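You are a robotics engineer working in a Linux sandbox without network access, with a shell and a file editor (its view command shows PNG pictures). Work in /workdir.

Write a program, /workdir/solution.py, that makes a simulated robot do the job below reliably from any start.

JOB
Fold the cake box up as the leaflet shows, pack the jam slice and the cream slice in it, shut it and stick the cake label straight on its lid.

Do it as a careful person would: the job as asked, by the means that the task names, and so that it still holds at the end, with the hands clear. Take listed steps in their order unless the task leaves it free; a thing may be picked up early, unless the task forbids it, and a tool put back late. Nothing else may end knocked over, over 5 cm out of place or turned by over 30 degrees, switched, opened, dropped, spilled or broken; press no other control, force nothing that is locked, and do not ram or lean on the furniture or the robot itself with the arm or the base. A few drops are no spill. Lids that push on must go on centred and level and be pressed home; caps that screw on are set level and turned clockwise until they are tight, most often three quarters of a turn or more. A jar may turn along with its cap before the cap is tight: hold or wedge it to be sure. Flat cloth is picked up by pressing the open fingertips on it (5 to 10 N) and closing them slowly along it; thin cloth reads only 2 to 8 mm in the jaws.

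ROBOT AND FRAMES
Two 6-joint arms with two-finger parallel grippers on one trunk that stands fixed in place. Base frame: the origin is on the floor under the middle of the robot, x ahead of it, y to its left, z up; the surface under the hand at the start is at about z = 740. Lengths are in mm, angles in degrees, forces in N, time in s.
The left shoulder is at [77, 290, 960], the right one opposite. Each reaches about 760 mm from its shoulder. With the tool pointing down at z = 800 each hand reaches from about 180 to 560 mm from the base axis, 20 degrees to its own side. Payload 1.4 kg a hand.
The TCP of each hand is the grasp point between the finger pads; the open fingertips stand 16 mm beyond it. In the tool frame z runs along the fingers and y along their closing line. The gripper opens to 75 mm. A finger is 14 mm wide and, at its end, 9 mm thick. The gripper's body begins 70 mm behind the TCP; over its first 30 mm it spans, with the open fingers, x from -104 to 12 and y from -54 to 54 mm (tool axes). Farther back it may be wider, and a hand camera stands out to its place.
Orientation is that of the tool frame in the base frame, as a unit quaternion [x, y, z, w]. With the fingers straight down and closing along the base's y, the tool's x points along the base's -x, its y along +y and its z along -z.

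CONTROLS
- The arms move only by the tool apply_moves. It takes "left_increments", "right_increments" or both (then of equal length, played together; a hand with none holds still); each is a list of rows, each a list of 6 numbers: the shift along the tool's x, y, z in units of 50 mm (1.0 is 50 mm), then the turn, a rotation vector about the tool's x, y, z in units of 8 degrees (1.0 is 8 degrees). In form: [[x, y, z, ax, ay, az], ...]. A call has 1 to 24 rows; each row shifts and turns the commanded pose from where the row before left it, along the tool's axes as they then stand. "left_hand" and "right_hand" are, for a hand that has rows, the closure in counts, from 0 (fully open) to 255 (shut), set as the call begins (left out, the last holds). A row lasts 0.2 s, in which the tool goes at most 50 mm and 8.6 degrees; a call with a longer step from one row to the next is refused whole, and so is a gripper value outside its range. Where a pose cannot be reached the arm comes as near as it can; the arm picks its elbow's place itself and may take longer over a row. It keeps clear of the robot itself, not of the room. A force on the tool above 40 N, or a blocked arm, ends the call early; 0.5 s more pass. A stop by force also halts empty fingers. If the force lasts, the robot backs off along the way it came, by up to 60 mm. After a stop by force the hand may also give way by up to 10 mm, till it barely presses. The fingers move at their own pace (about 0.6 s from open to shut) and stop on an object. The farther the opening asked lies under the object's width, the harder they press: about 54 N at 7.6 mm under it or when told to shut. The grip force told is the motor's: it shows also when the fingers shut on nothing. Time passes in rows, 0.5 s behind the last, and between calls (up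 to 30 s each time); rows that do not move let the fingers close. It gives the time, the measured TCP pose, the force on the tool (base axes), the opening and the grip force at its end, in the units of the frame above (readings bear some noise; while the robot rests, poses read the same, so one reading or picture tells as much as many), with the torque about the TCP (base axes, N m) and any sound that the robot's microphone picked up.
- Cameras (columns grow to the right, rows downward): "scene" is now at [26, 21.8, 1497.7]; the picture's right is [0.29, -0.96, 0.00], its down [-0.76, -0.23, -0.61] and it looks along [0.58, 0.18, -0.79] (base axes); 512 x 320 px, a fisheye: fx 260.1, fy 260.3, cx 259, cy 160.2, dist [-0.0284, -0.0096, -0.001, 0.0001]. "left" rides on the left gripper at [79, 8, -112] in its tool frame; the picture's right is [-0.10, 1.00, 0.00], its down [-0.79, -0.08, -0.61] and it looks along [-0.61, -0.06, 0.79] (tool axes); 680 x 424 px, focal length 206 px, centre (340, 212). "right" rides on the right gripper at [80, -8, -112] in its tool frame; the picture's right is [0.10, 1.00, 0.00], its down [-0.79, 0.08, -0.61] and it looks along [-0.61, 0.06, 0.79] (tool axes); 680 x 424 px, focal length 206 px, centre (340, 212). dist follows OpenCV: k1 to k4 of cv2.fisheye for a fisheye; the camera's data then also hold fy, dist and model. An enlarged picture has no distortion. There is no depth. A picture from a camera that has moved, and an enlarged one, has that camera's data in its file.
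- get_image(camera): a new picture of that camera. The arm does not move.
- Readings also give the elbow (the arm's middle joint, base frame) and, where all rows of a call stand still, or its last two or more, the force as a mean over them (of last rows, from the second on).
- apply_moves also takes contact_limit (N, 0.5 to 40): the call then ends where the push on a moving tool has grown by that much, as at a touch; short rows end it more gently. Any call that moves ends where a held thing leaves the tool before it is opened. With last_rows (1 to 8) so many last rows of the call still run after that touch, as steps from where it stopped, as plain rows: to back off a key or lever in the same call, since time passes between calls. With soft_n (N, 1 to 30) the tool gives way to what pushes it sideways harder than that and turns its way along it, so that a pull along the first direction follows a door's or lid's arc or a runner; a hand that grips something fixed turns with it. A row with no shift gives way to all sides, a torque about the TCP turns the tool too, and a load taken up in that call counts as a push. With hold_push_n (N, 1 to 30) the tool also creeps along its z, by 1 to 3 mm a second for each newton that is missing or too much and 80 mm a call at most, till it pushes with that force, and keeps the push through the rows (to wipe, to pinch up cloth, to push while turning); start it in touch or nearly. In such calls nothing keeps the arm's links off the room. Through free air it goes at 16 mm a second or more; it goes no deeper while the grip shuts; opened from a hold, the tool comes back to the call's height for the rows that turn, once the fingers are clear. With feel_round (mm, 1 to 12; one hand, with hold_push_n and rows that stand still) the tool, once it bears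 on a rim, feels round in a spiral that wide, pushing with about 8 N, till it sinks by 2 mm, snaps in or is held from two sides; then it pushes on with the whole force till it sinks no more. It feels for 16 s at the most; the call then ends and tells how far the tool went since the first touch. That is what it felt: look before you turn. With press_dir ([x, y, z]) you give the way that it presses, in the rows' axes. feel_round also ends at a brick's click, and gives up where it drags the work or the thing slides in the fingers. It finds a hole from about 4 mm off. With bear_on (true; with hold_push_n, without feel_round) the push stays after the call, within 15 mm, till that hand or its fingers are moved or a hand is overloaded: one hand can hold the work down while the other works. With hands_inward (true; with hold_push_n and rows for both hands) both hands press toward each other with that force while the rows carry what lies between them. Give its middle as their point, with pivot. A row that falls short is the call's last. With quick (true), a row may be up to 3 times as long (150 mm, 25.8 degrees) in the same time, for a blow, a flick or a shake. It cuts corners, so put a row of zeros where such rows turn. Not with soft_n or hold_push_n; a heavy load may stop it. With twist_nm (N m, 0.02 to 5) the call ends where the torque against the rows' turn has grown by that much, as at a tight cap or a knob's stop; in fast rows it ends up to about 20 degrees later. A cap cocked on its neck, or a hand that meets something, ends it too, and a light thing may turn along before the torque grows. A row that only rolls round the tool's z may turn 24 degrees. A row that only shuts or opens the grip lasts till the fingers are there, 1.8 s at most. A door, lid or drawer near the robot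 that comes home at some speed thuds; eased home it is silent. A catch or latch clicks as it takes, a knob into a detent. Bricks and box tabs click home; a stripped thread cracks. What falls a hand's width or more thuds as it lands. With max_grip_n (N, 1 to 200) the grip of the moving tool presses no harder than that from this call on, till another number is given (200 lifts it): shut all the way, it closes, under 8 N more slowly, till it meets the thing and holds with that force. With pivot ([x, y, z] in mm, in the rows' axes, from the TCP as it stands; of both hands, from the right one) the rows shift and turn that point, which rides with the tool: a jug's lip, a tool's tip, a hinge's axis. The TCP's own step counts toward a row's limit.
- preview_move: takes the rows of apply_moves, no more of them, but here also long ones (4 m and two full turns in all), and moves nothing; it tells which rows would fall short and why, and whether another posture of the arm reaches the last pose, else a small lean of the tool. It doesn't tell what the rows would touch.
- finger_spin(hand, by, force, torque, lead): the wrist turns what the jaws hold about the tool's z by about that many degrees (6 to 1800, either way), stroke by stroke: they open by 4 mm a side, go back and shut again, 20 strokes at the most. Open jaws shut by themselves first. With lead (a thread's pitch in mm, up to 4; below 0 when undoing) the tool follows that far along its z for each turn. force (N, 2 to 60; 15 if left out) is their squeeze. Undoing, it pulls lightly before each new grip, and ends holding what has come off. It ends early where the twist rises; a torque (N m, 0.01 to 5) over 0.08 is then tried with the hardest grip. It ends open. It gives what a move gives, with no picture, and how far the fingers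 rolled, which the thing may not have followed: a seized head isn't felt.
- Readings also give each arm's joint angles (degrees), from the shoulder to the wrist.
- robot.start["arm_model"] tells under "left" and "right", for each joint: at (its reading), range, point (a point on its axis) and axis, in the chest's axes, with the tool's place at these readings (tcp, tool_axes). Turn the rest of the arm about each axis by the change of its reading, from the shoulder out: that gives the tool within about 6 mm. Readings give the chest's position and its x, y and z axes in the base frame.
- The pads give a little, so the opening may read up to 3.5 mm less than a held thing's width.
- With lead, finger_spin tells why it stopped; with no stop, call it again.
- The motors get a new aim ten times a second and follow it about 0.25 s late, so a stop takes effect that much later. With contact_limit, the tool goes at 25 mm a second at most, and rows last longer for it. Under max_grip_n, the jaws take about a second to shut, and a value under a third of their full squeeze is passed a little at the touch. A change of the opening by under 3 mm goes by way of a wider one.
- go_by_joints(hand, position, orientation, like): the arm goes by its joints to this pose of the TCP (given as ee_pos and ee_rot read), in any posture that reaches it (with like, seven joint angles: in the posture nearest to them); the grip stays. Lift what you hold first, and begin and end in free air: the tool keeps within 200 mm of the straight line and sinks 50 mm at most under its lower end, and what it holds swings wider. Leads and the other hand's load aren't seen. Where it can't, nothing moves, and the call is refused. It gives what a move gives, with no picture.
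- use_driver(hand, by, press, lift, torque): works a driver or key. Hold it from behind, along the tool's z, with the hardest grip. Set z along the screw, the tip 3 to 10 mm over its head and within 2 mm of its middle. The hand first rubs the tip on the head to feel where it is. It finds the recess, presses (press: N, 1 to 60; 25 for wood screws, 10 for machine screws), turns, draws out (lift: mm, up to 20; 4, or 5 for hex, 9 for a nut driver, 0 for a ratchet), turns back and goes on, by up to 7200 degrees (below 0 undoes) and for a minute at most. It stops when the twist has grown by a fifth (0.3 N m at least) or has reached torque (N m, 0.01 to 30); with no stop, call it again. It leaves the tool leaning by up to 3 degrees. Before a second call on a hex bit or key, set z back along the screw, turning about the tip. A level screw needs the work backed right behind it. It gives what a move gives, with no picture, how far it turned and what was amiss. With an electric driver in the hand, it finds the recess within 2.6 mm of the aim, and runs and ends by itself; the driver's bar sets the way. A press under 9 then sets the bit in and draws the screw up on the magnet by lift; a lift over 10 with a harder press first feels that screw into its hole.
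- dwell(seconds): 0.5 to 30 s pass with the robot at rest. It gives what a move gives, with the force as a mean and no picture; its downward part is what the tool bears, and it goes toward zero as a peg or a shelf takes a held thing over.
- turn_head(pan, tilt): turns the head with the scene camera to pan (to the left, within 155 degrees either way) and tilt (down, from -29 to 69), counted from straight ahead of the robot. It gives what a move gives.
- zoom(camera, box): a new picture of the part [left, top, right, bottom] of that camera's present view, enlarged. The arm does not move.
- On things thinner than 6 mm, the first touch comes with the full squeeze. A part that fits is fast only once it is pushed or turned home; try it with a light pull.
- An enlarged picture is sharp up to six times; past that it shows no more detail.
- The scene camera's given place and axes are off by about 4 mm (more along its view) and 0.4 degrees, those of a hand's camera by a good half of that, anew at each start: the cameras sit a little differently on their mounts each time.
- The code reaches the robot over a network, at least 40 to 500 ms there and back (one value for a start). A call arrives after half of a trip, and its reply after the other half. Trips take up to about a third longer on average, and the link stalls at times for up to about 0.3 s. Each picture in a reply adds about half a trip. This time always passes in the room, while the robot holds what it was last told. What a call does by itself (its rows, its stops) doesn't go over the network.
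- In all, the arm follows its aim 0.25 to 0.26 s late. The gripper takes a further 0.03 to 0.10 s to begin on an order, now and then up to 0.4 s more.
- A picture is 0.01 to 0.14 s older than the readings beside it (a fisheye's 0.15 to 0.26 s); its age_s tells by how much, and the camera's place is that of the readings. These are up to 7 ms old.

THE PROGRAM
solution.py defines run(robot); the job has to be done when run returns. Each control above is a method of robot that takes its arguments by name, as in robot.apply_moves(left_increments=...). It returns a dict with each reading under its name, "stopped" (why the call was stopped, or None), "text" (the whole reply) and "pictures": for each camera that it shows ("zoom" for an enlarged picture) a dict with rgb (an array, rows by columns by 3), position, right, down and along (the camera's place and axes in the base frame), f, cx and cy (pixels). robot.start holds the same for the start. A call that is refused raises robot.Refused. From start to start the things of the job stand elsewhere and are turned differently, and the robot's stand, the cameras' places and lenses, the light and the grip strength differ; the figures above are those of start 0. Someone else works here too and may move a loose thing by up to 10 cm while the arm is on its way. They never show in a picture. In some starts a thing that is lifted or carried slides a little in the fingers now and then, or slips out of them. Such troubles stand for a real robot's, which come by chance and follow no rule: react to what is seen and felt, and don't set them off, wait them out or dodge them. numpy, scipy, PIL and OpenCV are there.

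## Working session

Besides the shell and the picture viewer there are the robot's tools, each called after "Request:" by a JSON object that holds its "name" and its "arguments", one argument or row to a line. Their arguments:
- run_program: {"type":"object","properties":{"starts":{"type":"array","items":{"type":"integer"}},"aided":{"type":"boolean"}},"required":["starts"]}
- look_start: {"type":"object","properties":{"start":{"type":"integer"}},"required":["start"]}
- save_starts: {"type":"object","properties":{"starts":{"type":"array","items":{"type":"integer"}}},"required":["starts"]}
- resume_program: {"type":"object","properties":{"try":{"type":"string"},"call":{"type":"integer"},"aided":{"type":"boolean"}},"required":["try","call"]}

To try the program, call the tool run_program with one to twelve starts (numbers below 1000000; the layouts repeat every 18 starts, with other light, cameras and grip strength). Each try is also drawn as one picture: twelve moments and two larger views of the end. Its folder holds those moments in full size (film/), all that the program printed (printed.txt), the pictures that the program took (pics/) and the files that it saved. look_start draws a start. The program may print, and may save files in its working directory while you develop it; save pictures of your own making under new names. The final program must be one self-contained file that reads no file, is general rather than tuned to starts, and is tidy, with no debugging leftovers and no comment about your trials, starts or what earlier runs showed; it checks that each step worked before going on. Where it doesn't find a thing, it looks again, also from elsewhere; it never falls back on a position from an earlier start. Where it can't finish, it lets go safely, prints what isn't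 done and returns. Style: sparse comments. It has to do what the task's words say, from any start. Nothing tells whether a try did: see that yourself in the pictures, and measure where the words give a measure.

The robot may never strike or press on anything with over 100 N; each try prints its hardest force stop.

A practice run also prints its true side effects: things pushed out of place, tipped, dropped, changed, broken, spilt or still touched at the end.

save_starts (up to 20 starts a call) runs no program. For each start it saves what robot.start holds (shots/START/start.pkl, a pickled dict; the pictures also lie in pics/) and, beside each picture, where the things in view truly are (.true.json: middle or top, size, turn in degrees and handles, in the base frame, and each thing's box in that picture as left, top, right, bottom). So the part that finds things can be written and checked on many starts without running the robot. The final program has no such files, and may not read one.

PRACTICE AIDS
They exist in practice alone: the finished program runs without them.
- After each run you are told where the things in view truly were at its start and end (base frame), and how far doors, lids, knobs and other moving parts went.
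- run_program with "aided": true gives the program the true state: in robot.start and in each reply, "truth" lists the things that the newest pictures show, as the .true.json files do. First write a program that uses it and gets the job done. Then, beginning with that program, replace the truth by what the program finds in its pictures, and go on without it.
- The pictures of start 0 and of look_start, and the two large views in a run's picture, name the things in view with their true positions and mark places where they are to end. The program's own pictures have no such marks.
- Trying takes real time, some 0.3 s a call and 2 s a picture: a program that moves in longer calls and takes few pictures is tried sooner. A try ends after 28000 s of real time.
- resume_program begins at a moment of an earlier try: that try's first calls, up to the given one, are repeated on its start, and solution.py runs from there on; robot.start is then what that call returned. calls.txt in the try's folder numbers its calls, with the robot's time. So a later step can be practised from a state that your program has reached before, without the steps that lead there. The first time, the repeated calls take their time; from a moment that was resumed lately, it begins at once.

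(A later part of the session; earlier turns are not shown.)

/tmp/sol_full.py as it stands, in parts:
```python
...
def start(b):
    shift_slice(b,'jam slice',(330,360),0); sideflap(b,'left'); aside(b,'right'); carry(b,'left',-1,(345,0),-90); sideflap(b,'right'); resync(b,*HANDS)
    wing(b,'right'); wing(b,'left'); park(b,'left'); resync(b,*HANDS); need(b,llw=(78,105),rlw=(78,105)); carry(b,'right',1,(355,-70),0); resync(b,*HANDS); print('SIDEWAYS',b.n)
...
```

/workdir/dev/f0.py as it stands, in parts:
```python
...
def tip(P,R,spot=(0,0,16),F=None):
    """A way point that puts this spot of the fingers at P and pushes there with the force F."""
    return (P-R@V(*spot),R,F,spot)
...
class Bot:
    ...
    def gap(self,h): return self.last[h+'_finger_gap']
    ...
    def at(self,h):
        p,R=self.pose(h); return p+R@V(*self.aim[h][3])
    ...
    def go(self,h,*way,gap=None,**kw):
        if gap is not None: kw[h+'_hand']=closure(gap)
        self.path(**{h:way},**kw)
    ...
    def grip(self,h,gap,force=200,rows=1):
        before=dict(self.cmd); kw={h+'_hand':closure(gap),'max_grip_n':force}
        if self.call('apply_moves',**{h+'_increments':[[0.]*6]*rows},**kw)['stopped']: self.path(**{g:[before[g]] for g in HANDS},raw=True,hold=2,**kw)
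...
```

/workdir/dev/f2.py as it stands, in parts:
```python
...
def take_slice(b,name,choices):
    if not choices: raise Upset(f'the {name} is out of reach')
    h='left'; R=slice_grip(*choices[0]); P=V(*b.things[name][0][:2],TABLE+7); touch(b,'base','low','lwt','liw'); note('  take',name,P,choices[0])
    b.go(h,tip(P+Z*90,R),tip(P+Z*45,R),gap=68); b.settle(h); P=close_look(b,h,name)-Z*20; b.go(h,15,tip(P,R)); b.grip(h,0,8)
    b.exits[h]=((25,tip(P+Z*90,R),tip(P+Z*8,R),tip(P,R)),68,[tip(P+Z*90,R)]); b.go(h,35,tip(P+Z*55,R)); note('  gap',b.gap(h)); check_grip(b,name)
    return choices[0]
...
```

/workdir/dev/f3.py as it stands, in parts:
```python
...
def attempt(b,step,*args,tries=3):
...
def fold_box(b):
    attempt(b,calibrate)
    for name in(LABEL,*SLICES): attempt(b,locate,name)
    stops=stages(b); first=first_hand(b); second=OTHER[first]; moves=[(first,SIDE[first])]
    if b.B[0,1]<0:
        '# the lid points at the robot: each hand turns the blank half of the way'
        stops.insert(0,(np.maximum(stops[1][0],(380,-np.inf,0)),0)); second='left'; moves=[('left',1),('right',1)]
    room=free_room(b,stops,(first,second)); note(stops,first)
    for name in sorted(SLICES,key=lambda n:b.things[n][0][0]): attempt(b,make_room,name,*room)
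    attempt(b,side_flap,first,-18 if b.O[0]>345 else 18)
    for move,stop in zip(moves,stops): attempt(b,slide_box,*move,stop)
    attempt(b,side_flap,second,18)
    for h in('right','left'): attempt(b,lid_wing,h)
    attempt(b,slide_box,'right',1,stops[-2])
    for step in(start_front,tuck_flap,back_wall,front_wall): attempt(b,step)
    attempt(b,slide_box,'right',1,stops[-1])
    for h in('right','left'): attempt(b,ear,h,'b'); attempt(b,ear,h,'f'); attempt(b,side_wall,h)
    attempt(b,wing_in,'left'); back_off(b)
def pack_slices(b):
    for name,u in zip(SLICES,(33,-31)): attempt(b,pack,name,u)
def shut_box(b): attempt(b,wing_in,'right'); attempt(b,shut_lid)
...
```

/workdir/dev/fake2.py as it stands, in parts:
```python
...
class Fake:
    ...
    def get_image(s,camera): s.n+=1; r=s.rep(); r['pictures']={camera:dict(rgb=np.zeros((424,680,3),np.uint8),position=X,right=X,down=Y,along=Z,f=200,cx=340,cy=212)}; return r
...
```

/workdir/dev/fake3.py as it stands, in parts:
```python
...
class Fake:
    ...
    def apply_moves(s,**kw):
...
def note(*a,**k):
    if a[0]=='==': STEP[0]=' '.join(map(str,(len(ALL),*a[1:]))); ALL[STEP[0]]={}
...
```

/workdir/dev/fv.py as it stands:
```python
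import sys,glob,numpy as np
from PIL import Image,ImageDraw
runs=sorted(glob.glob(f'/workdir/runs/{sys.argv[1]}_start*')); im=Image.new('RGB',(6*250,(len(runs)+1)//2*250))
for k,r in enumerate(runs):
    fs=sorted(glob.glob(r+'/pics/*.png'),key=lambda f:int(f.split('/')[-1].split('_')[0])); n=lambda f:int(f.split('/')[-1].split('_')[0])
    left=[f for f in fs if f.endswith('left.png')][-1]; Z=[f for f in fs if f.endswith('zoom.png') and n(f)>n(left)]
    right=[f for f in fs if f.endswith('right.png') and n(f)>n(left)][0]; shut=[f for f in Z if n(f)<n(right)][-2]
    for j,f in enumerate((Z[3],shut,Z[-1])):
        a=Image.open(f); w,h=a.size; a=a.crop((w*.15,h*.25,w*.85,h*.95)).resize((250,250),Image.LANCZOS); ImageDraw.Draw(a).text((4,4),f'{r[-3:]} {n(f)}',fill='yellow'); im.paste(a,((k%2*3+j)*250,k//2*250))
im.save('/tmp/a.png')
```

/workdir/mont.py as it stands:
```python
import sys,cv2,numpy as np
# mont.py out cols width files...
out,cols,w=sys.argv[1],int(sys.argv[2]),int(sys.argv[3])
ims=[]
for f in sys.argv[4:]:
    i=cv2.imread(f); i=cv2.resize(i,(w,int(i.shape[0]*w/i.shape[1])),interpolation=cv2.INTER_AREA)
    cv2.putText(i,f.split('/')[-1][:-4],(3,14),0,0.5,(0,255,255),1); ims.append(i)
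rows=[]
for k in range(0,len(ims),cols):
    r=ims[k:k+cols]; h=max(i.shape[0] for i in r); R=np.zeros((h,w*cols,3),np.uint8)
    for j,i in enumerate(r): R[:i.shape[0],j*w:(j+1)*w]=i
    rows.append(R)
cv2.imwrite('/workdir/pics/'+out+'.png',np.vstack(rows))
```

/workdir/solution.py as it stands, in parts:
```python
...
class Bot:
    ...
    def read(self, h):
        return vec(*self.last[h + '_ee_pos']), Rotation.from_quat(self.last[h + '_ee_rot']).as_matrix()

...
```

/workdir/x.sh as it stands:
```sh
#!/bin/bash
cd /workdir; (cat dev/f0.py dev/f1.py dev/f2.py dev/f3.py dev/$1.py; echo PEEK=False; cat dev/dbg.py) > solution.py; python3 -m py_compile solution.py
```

```bash
cd /workdir; cmp solution.py dev/final_101.py && echo same; mkdir -p /tmp/hold; python3 - <<'E'
s=open('dev/fv.py').read()
s=s.replace("runs=sorted(glob.glob(f'/workdir/runs/{sys.argv[1]}_start*'));","runs=[r for r in sorted(glob.glob(f'/workdir/runs/{sys.argv[1]}_start*')) if r[-3:] not in sys.argv[2:]];")
open('dev/fv.py','w').write(s)
E
python3 dev/fv.py 102 225; ls runs/102_start225; tail -60 runs/102_start225/calls.txt | cut -c1-220; ls runs/102_start225/pics | grep png | tail -30
```

```text
same
calls.txt
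film
film.png
pics
printed.txt
solution.py
354 603.9 s apply_moves
355 606.0 s apply_moves
356 606.9 s apply_moves
357 608.1 s apply_moves
358 610.1 s apply_moves
359 610.9 s apply_moves
360 611.8 s apply_moves
361 613.2 s apply_moves
362 614.7 s apply_moves
363 616.5 s apply_moves
364 617.4 s go_by_joints
365 617.5 s zoom
366 618.6 s zoom
367 620.5 s apply_moves
368 621.6 s apply_moves
369 623.0 s apply_moves
370 626.3 s apply_moves
371 627.2 s go_by_joints
372 628.6 s apply_moves
373 628.8 s zoom
374 629.9 s zoom
375 632.0 s apply_moves
376 633.0 s apply_moves
377 633.1 s get_image
378 634.1 s apply_moves
379 635.2 s apply_moves
380 637.0 s apply_moves
381 638.5 s apply_moves
382 640.0 s apply_moves
383 640.1 s zoom
384 641.1 s zoom
385 643.4 s apply_moves
386 644.3 s apply_moves
387 644.4 s get_image
388 645.8 s apply_moves
389 648.7 s apply_moves
390 650.6 s apply_moves
391 652.0 s apply_moves
392 652.9 s apply_moves
393 653.9 s apply_moves
394 655.8 s apply_moves
395 657.6 s apply_moves
396 658.5 s go_by_joints
397 659.3 s go_by_joints
398 660.8 s apply_moves
399 661.0 s zoom
400 662.0 s zoom
401 664.3 s apply_moves
402 665.1 s apply_moves
403 665.3 s get_image
404 666.7 s apply_moves
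405 669.4 s apply_moves
406 671.0 s apply_moves
407 671.8 s apply_moves
408 672.7 s apply_moves
409 674.6 s apply_moves
410 676.4 s apply_moves
411 678.1 s apply_moves
412 678.9 s go_by_joints
413 679.8 s go_by_joints
209_zoom.png
213_zoom.png
225_zoom.png
229_zoom.png
249_zoom.png
253_zoom.png
261_zoom.png
264_zoom.png
272_zoom.png
275_zoom.png
279_zoom.png
289_zoom.png
299_zoom.png
326_zoom.png
348_zoom.png
351_zoom.png
355_zoom.png
365_zoom.png
375_zoom.png
410_zoom.png
411_zoom.png
419_zoom.png
420_zoom.png
423_left.png
429_zoom.png
430_zoom.png
433_left.png
446_zoom.png
447_zoom.png
450_left.png
```

View /tmp/a.png

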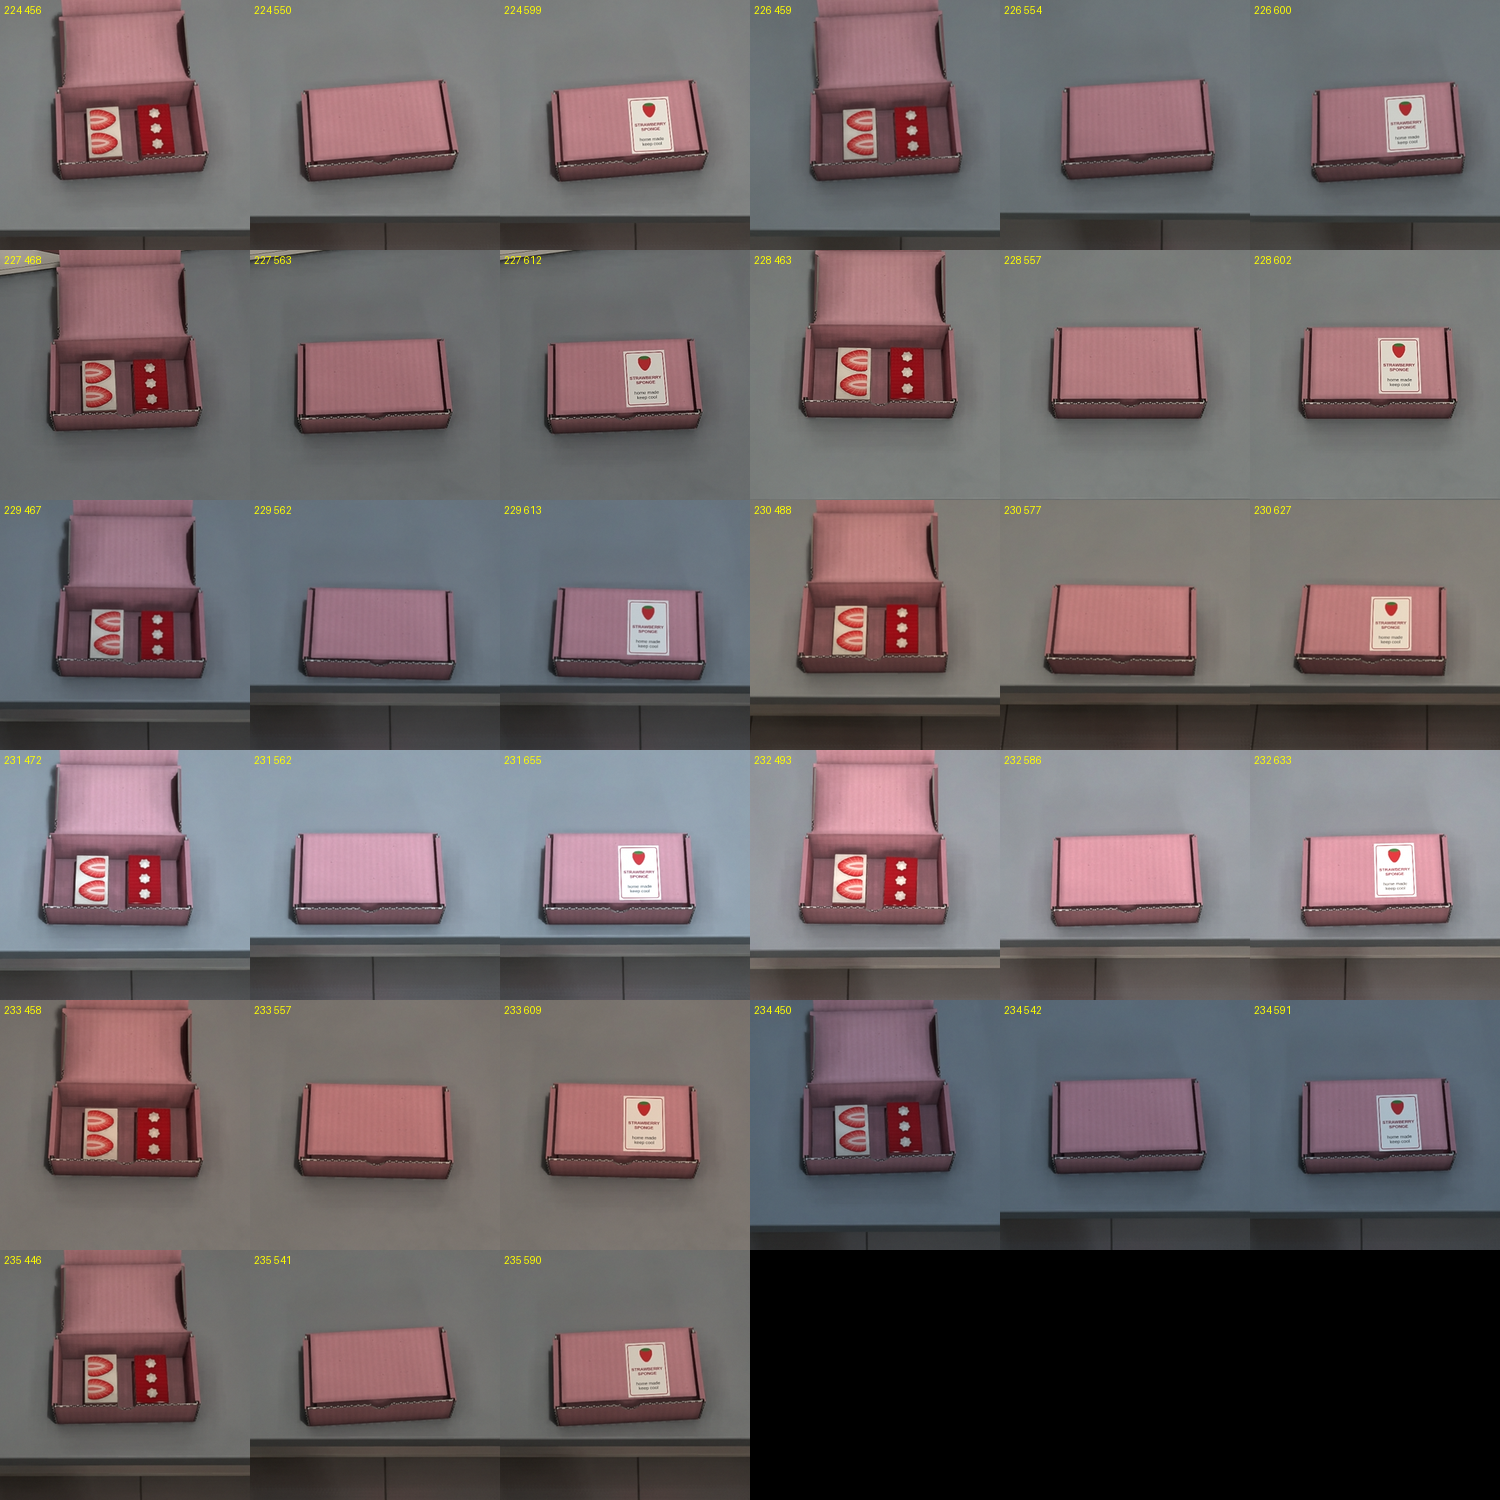

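View /workdir/runs/102_start225/film.png

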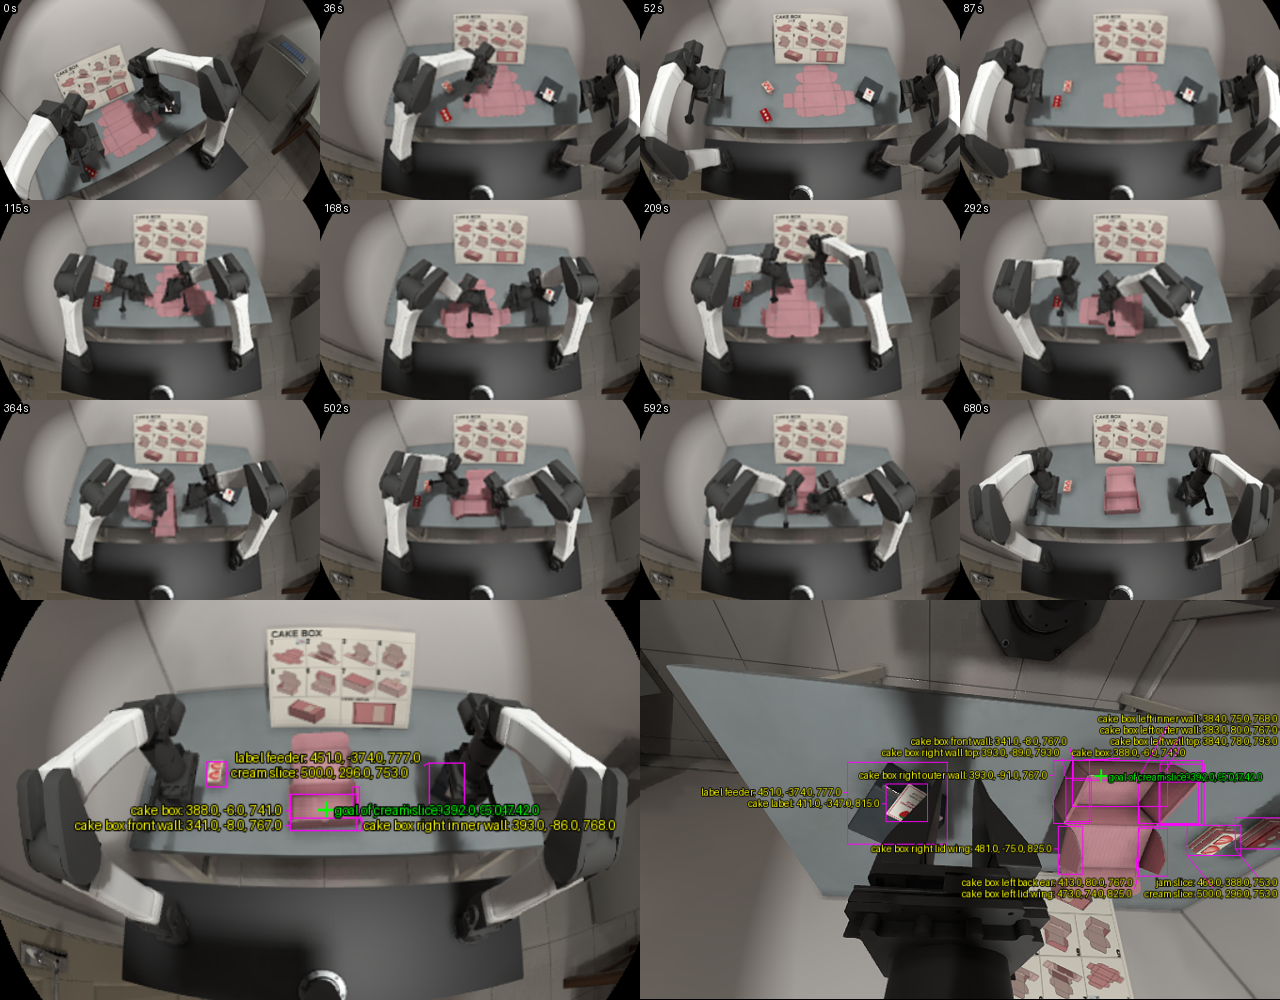

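```bash
cd /workdir; R=runs/102_start225; python3 mont.py m 3 520 $R/pics/420_zoom.png $R/pics/423_left.png $R/pics/430_zoom.png $R/pics/433_left.png $R/pics/447_zoom.png $R/pics/450_left.png; cat $R/printed.txt; cat runs/102_start232/printed.txt; grep -v "apply_moves$\|zoom$\|get_image$" runs/102_start232/calls.txt | head -30; grep -v "apply_moves$\|zoom$\|get_image$" $R/calls.txt; ls $R/pics | grep -v png | head -5; ls $R/film
```

```text
Not done: packing the slices, shutting the box, sticking the label on (the jam slice is not in the fingers)
2 4.1 s turn_head
275 482.1 s go_by_joints
295 513.4 s go_by_joints
351 612.6 s go_by_joints
358 622.8 s go_by_joints
412 696.2 s go_by_joints
413 697.1 s go_by_joints
2 3.6 s turn_head
284 479.2 s go_by_joints
305 513.8 s go_by_joints
364 617.4 s go_by_joints
371 627.2 s go_by_joints
396 658.5 s go_by_joints
397 659.3 s go_by_joints
412 678.9 s go_by_joints
413 679.8 s go_by_joints
000_left.json
000_right.json
000_scene.json
003_scene.json
004_zoom.json
00_0s.png
01_36s.png
02_52s.png
03_87s.png
04_115s.png
05_168s.png
06_209s.png
07_292s.png
08_364s.png
09_502s.png
10_592s.png
11_680s.png
```

View /workdir/pics/m.png

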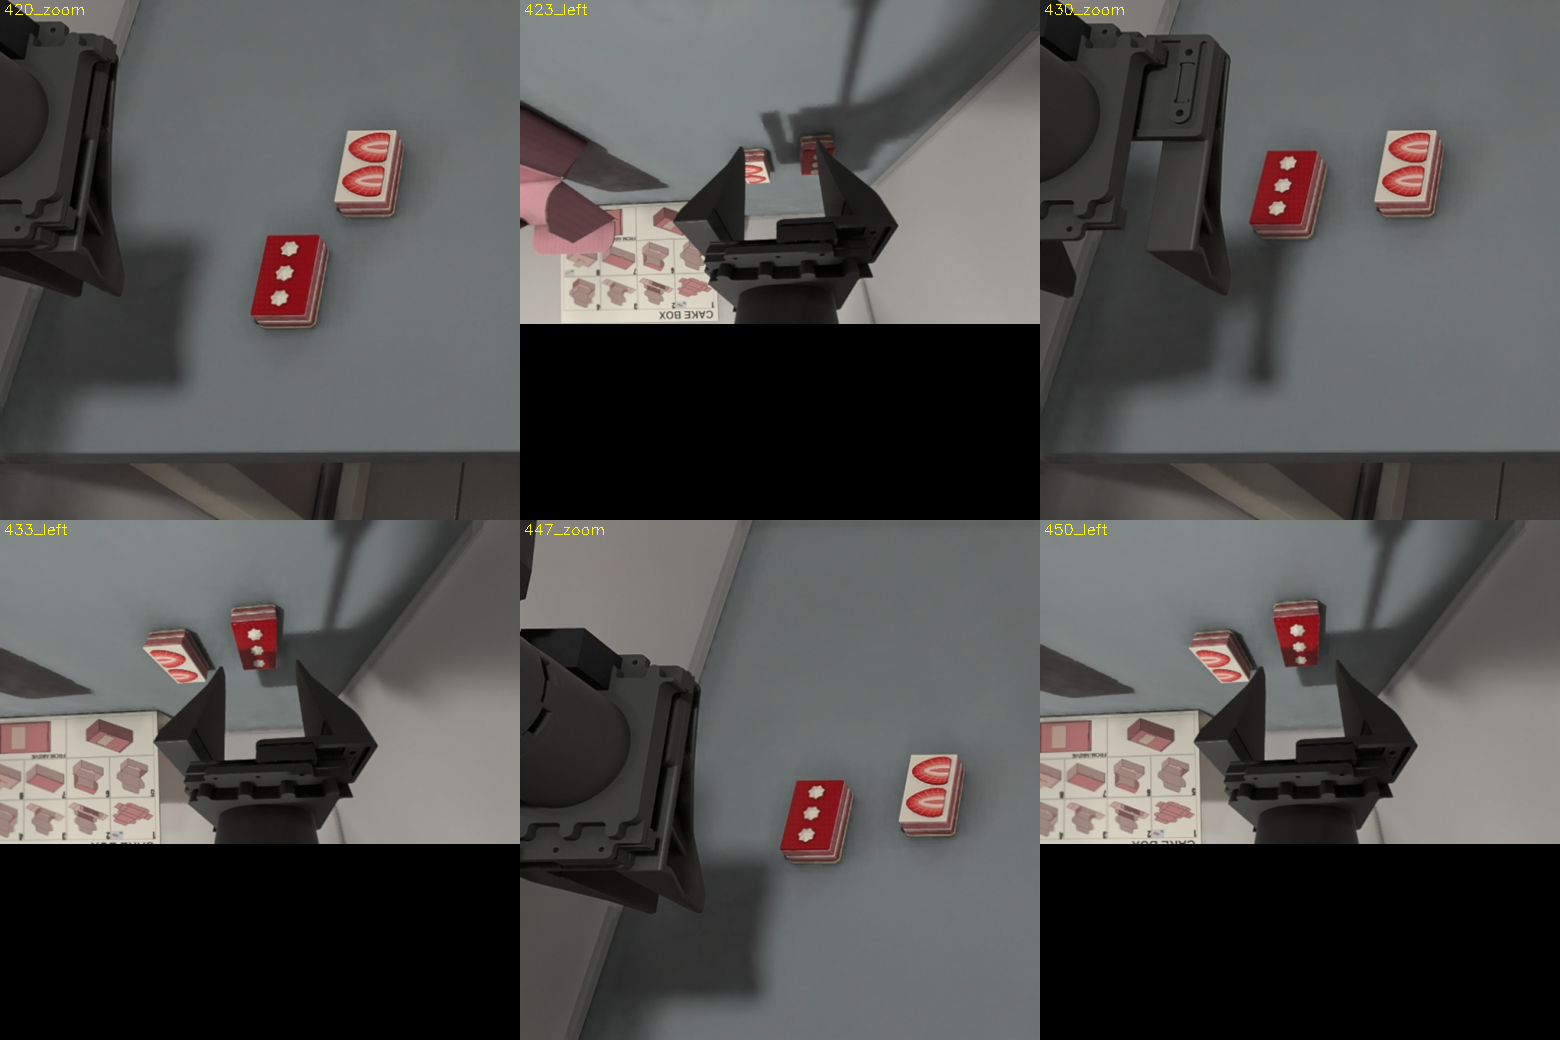

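```bash
cd /workdir; cat > solution.py <<'E'
import numpy as np
from scipy.spatial.transform import Rotation
def run(robot):
    print('START',robot.start['text'][:1500])
    robot.get_image(camera='left')
    R=Rotation.from_quat(robot.start['left_ee_rot']).as_matrix()
    row=[*map(float,R.T@np.array([0,0,27.5])/50),0,0,0]
    r=robot.apply_moves(left_increments=[row,row]); print('LIFT',r['stopped'],r['text'][:1500])
    robot.get_image(camera='left')
    r=robot.dwell(seconds=2); print('DWELL',r['left_finger_gap'],r['left_gripper_force'])
E
sed -n 385,416p runs/102_start232/calls.txt | tr '\n' ';'; ls runs/102_start232/pics | grep png | sed -n '/^4[0-9][0-9]/p' | tr '\n' ' '
```

```text
385 655.4 s apply_moves;386 656.5 s apply_moves;387 657.6 s apply_moves;388 659.1 s apply_moves;389 661.8 s apply_moves;390 662.0 s zoom;391 662.5 s zoom;392 663.6 s zoom;393 666.3 s apply_moves;394 667.1 s apply_moves;395 667.4 s get_image;396 668.8 s apply_moves;397 672.6 s apply_moves;398 673.7 s apply_moves;399 674.8 s apply_moves;400 675.0 s zoom;401 679.3 s apply_moves;402 680.6 s apply_moves;403 680.8 s zoom;404 684.5 s apply_moves;405 684.6 s zoom;406 688.9 s apply_moves;407 689.1 s zoom;408 690.1 s apply_moves;409 691.2 s apply_moves;410 693.1 s apply_moves;411 695.3 s apply_moves;412 696.2 s go_by_joints;413 697.1 s go_by_joints;414 698.6 s apply_moves;415 698.8 s zoom;416 699.9 s zoom;404_zoom.png 405_zoom.png 406_scene.png 407_zoom.png 409_left.png 411_zoom.png 413_left.png 415_zoom.png 418_left.png 423_zoom.png 425_zoom.png 435_zoom.png 436_zoom.png 437_zoom.png 440_left.png 445_zoom.png 448_zoom.png 450_zoom.png 452_zoom.png 461_zoom.png 462_zoom.png 463_scene.png 464_zoom.png 467_left.png 473_zoom.png 474_zoom.png 477_left.png 482_zoom.png 484_zoom.png 492_zoom.png 493_zoom.png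 496_zoom.png 499_zoom.png 
```

Request:
{"name": "resume_program", "arguments": {
  "try": "102_start225",
  "call": 405
}}

```text
start 225: the program ran to its end; ended at 664 s after 4 calls; force stops 0; side effects: bx slice1 on the floor; bx slice1 was dropped, not set down; picture: runs/103_start225/film.png
truly, at the start (base frame, mm): cake box middle [426.0, -101.0, 741.0], turned -87.0 degrees; jam slice middle [325.0, 173.0, 753.0], turned 31.0 degrees; cake box inside top [430.0, -101.0, 742.0], turned -87.0 degrees; cream slice middle [491.0, 178.0, 753.0], turned 36.0 degrees; cake label middle [411.0, -347.0, 815.0], turned -123.0 degrees; cake box right front ear middle [361.0, -208.0, 741.0], turned to -0.0 degrees (shut 90.0, open 0.0); cake box right wall top middle [433.0, -241.0, 741.0], turned to -0.0 degrees (shut 90.0, open 0.0); cake box right outer wall middle [432.0, -213.0, 741.0], turned to 0.0 degrees (shut 90.0, open 0.0); cake box right inner wall middle [435.0, -269.0, 741.0], turned to -0.0 degrees (shut 90.0, open 0.0); cake box front wall middle [354.0, -105.0, 741.0], turned to 0.0 degrees (shut 90.0, open 0.0); label feeder middle [451.0, -374.0, 777.0], turned -123.0 degrees; cake box left front ear middle [350.0, -2.0, 741.0], turned to -0.0 degrees (shut 90.0, open 0.0); cake box right back ear middle [502.0, -200.0, 741.0], turned to 0.0 degrees (shut 90.0, open 0.0); cake box left inner wall middle [417.0, 67.0, 741.0], turned to -0.0 degrees (shut 90.0, open 0.0); cake box left wall top middle [419.0, 39.0, 741.0], turned to -0.0 degrees (shut 90.0, open 0.0); cake box left outer wall middle [420.0, 11.0, 741.0], turned to 0.0 degrees (shut 90.0, open 0.0)
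truly, at the end (base frame, mm): cake box middle [450.0, -24.0, 741.0], turned -91.0 degrees; jam slice middle [34.0, 294.0, 13.0], turned 172.0 degrees; cake box inside top [454.0, -24.0, 742.0], turned -91.0 degrees; cream slice middle [501.0, 297.0, 753.0], turned 1.0 degrees; cake label middle [411.0, -347.0, 815.0], turned -123.0 degrees; label feeder middle [451.0, -374.0, 777.0], turned -123.0 degrees; cake box right wall top middle [447.0, -108.0, 793.0], turned to 88.0 degrees (shut 90.0, open 0.0); cake box left inner wall middle [453.0, 121.0, 771.0], turned to 3.5 degrees (shut 90.0, open 0.0); cake box right outer wall middle [447.0, -110.0, 767.0], turned to 89.5 degrees (shut 90.0, open 0.0); cake box left wall top middle [453.0, 115.0, 744.0], turned to 71.4 degrees (shut 90.0, open 0.0); cake box left outer wall middle [452.0, 88.0, 741.0], turned to 0.8 degrees (shut 90.0, open 0.0); cake box left front ear middle [401.0, 79.0, 765.0], turned to -17.8 degrees (shut 90.0, open 0.0); cake box left back ear middle [522.0, 77.0, 744.0], turned to 1.3 degrees (shut 90.0, open 0.0); cake box right back ear middle [517.0, -129.0, 743.0], turned to 1.0 degrees (shut 90.0, open 0.0); cake box front wall middle [404.0, -23.0, 767.0], turned to 91.5 degrees (shut 90.0, open 0.0); cake box left lid wing middle [593.0, 47.0, 769.0], turned to 99.4 degrees (shut 90.0, open 0.0)
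truly, parts that move: cake box right front ear turns from 90 (shut) to 0 (open) degrees: -0 at the start, -47.8 to 172 on the way, 89.4 at the end; cake box right wall top turns from 90 (shut) to 0 (open) degrees: -0 at the start, -0 to 148.6 on the way, 88 at the end; cake box right outer wall turns from 90 (shut) to 0 (open) degrees: 0 at the start, -0.7 to 90.5 on the way, 89.5 at the end; cake box right inner wall turns from 90 (shut) to 0 (open) degrees: -0 at the start, -1.5 to 106 on the way, 91.2 at the end; cake box front wall turns from 90 (shut) to 0 (open) degrees: 0 at the start, 0 to 155.8 on the way, 91.5 at the end; cake box left front ear turns from 90 (shut) to 0 (open) degrees: -0 at the start, -47.8 to -0 on the way, -17.8 at the end; cake box right back ear turns from 90 (shut) to 0 (open) degrees: 0 at the start, 0 to 1.6 on the way, 1 at the end; cake box left inner wall turns from 90 (shut) to 0 (open) degrees: -0 at the start, -0 to 17 on the way, 3.5 at the end
START clock: 659.3
left_ee_pos: [469.4, 388.6, 759.6]
left_ee_rot: [-0.026, 0.986, 0.001, 0.163]
left_force: [-0.1, 0.9, -0.4]
left_mean force: [0.31, 0.17, -0.1]
left_moment: [-0.01, 0.01, 0.02]
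left_finger_gap: 0.2
left_gripper_force: 42.2
left_joint angles: [-12.6, 40.0, 0.0, 103.4, 18.2, 86.5, -9.0]
left_elbow: [244.8, 340.3, 1161.6]
right_ee_pos: [299.1, -284.5, 924.4]
right_ee_rot: [0.006, 0.999, 0.023, 0.022]
right_force: [0.7, -0.5, 0.7]
right_mean force: [0.06, 0.02, 0.12]
right_moment: [-0.04, 0.0, 0.02]
right_finger_gap: 23.9
right_gripper_force: 0.1
right_joint angles: [1.5, 1.5, 0.0, 115.5, 60.4, 87.4, 2.3]
right_elbow: [89.1, -297.7, 1224.9]
left joints allow a turn about the tool's z of: [110.0, -130.0]
chest position: [-0.1, 0.1, 960.0]
chest axes: [[1.0, 0.0, 0.0], [0.0, 1.0, 0.0], [0.0, 0.0, 1.0]]
head pan, tilt: [-0.1, 62.0]
LIFT None clock: 660.6
left_ee_pos: [467.4, 387.9, 809.6]
left_ee_rot: [-0.026, 0.987, 0.0, 0.16]
left_force: [0.5, 0.4, -1.3]
left_moment: [0.02, -0.05, 0.0]
left_finger_gap: 0.2
left_gripper_force: 41.4
left_joint angles: [-12.6, 33.6, 0.0, 100.6, 27.7, 86.5, -9.0]
left_elbow: [219.6, 334.6, 1180.3]
right_ee_pos: [299.1, -284.5, 924.4]
right_ee_rot: [0.006, 0.999, 0.023, 0.022]
right_force: [0.3, -1.0, -0.2]
right_moment: [-0.03, -0.01, 0.0]
right_finger_gap: 23.9
right_gripper_force: 0.2
right_joint angles: [1.5, 1.5, 0.0, 115.5, 60.4, 87.4, 2.3]
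right_elbow: [89.1, -297.7, 1224.9]
left joints allow a turn about the tool's z of: [110.0, -130.0]
chest position: [-0.1, 0.1, 960.0]
chest axes: [[1.0, 0.0, 0.0], [0.0, 1.0, 0.0], [0.0, 0.0, 1.0]]
head pan, tilt: [-0.1, 62.0]
DWELL 0.2 41.0
```

```bash
cd /workdir; cp dev/final_101.py solution.py; ls runs | tail -2; ls runs/$(ls runs | tail -1)/pics | tail
```

```text
102_start235
103_start225
456_left.json
456_left.png
458_left.json
458_left.png
```

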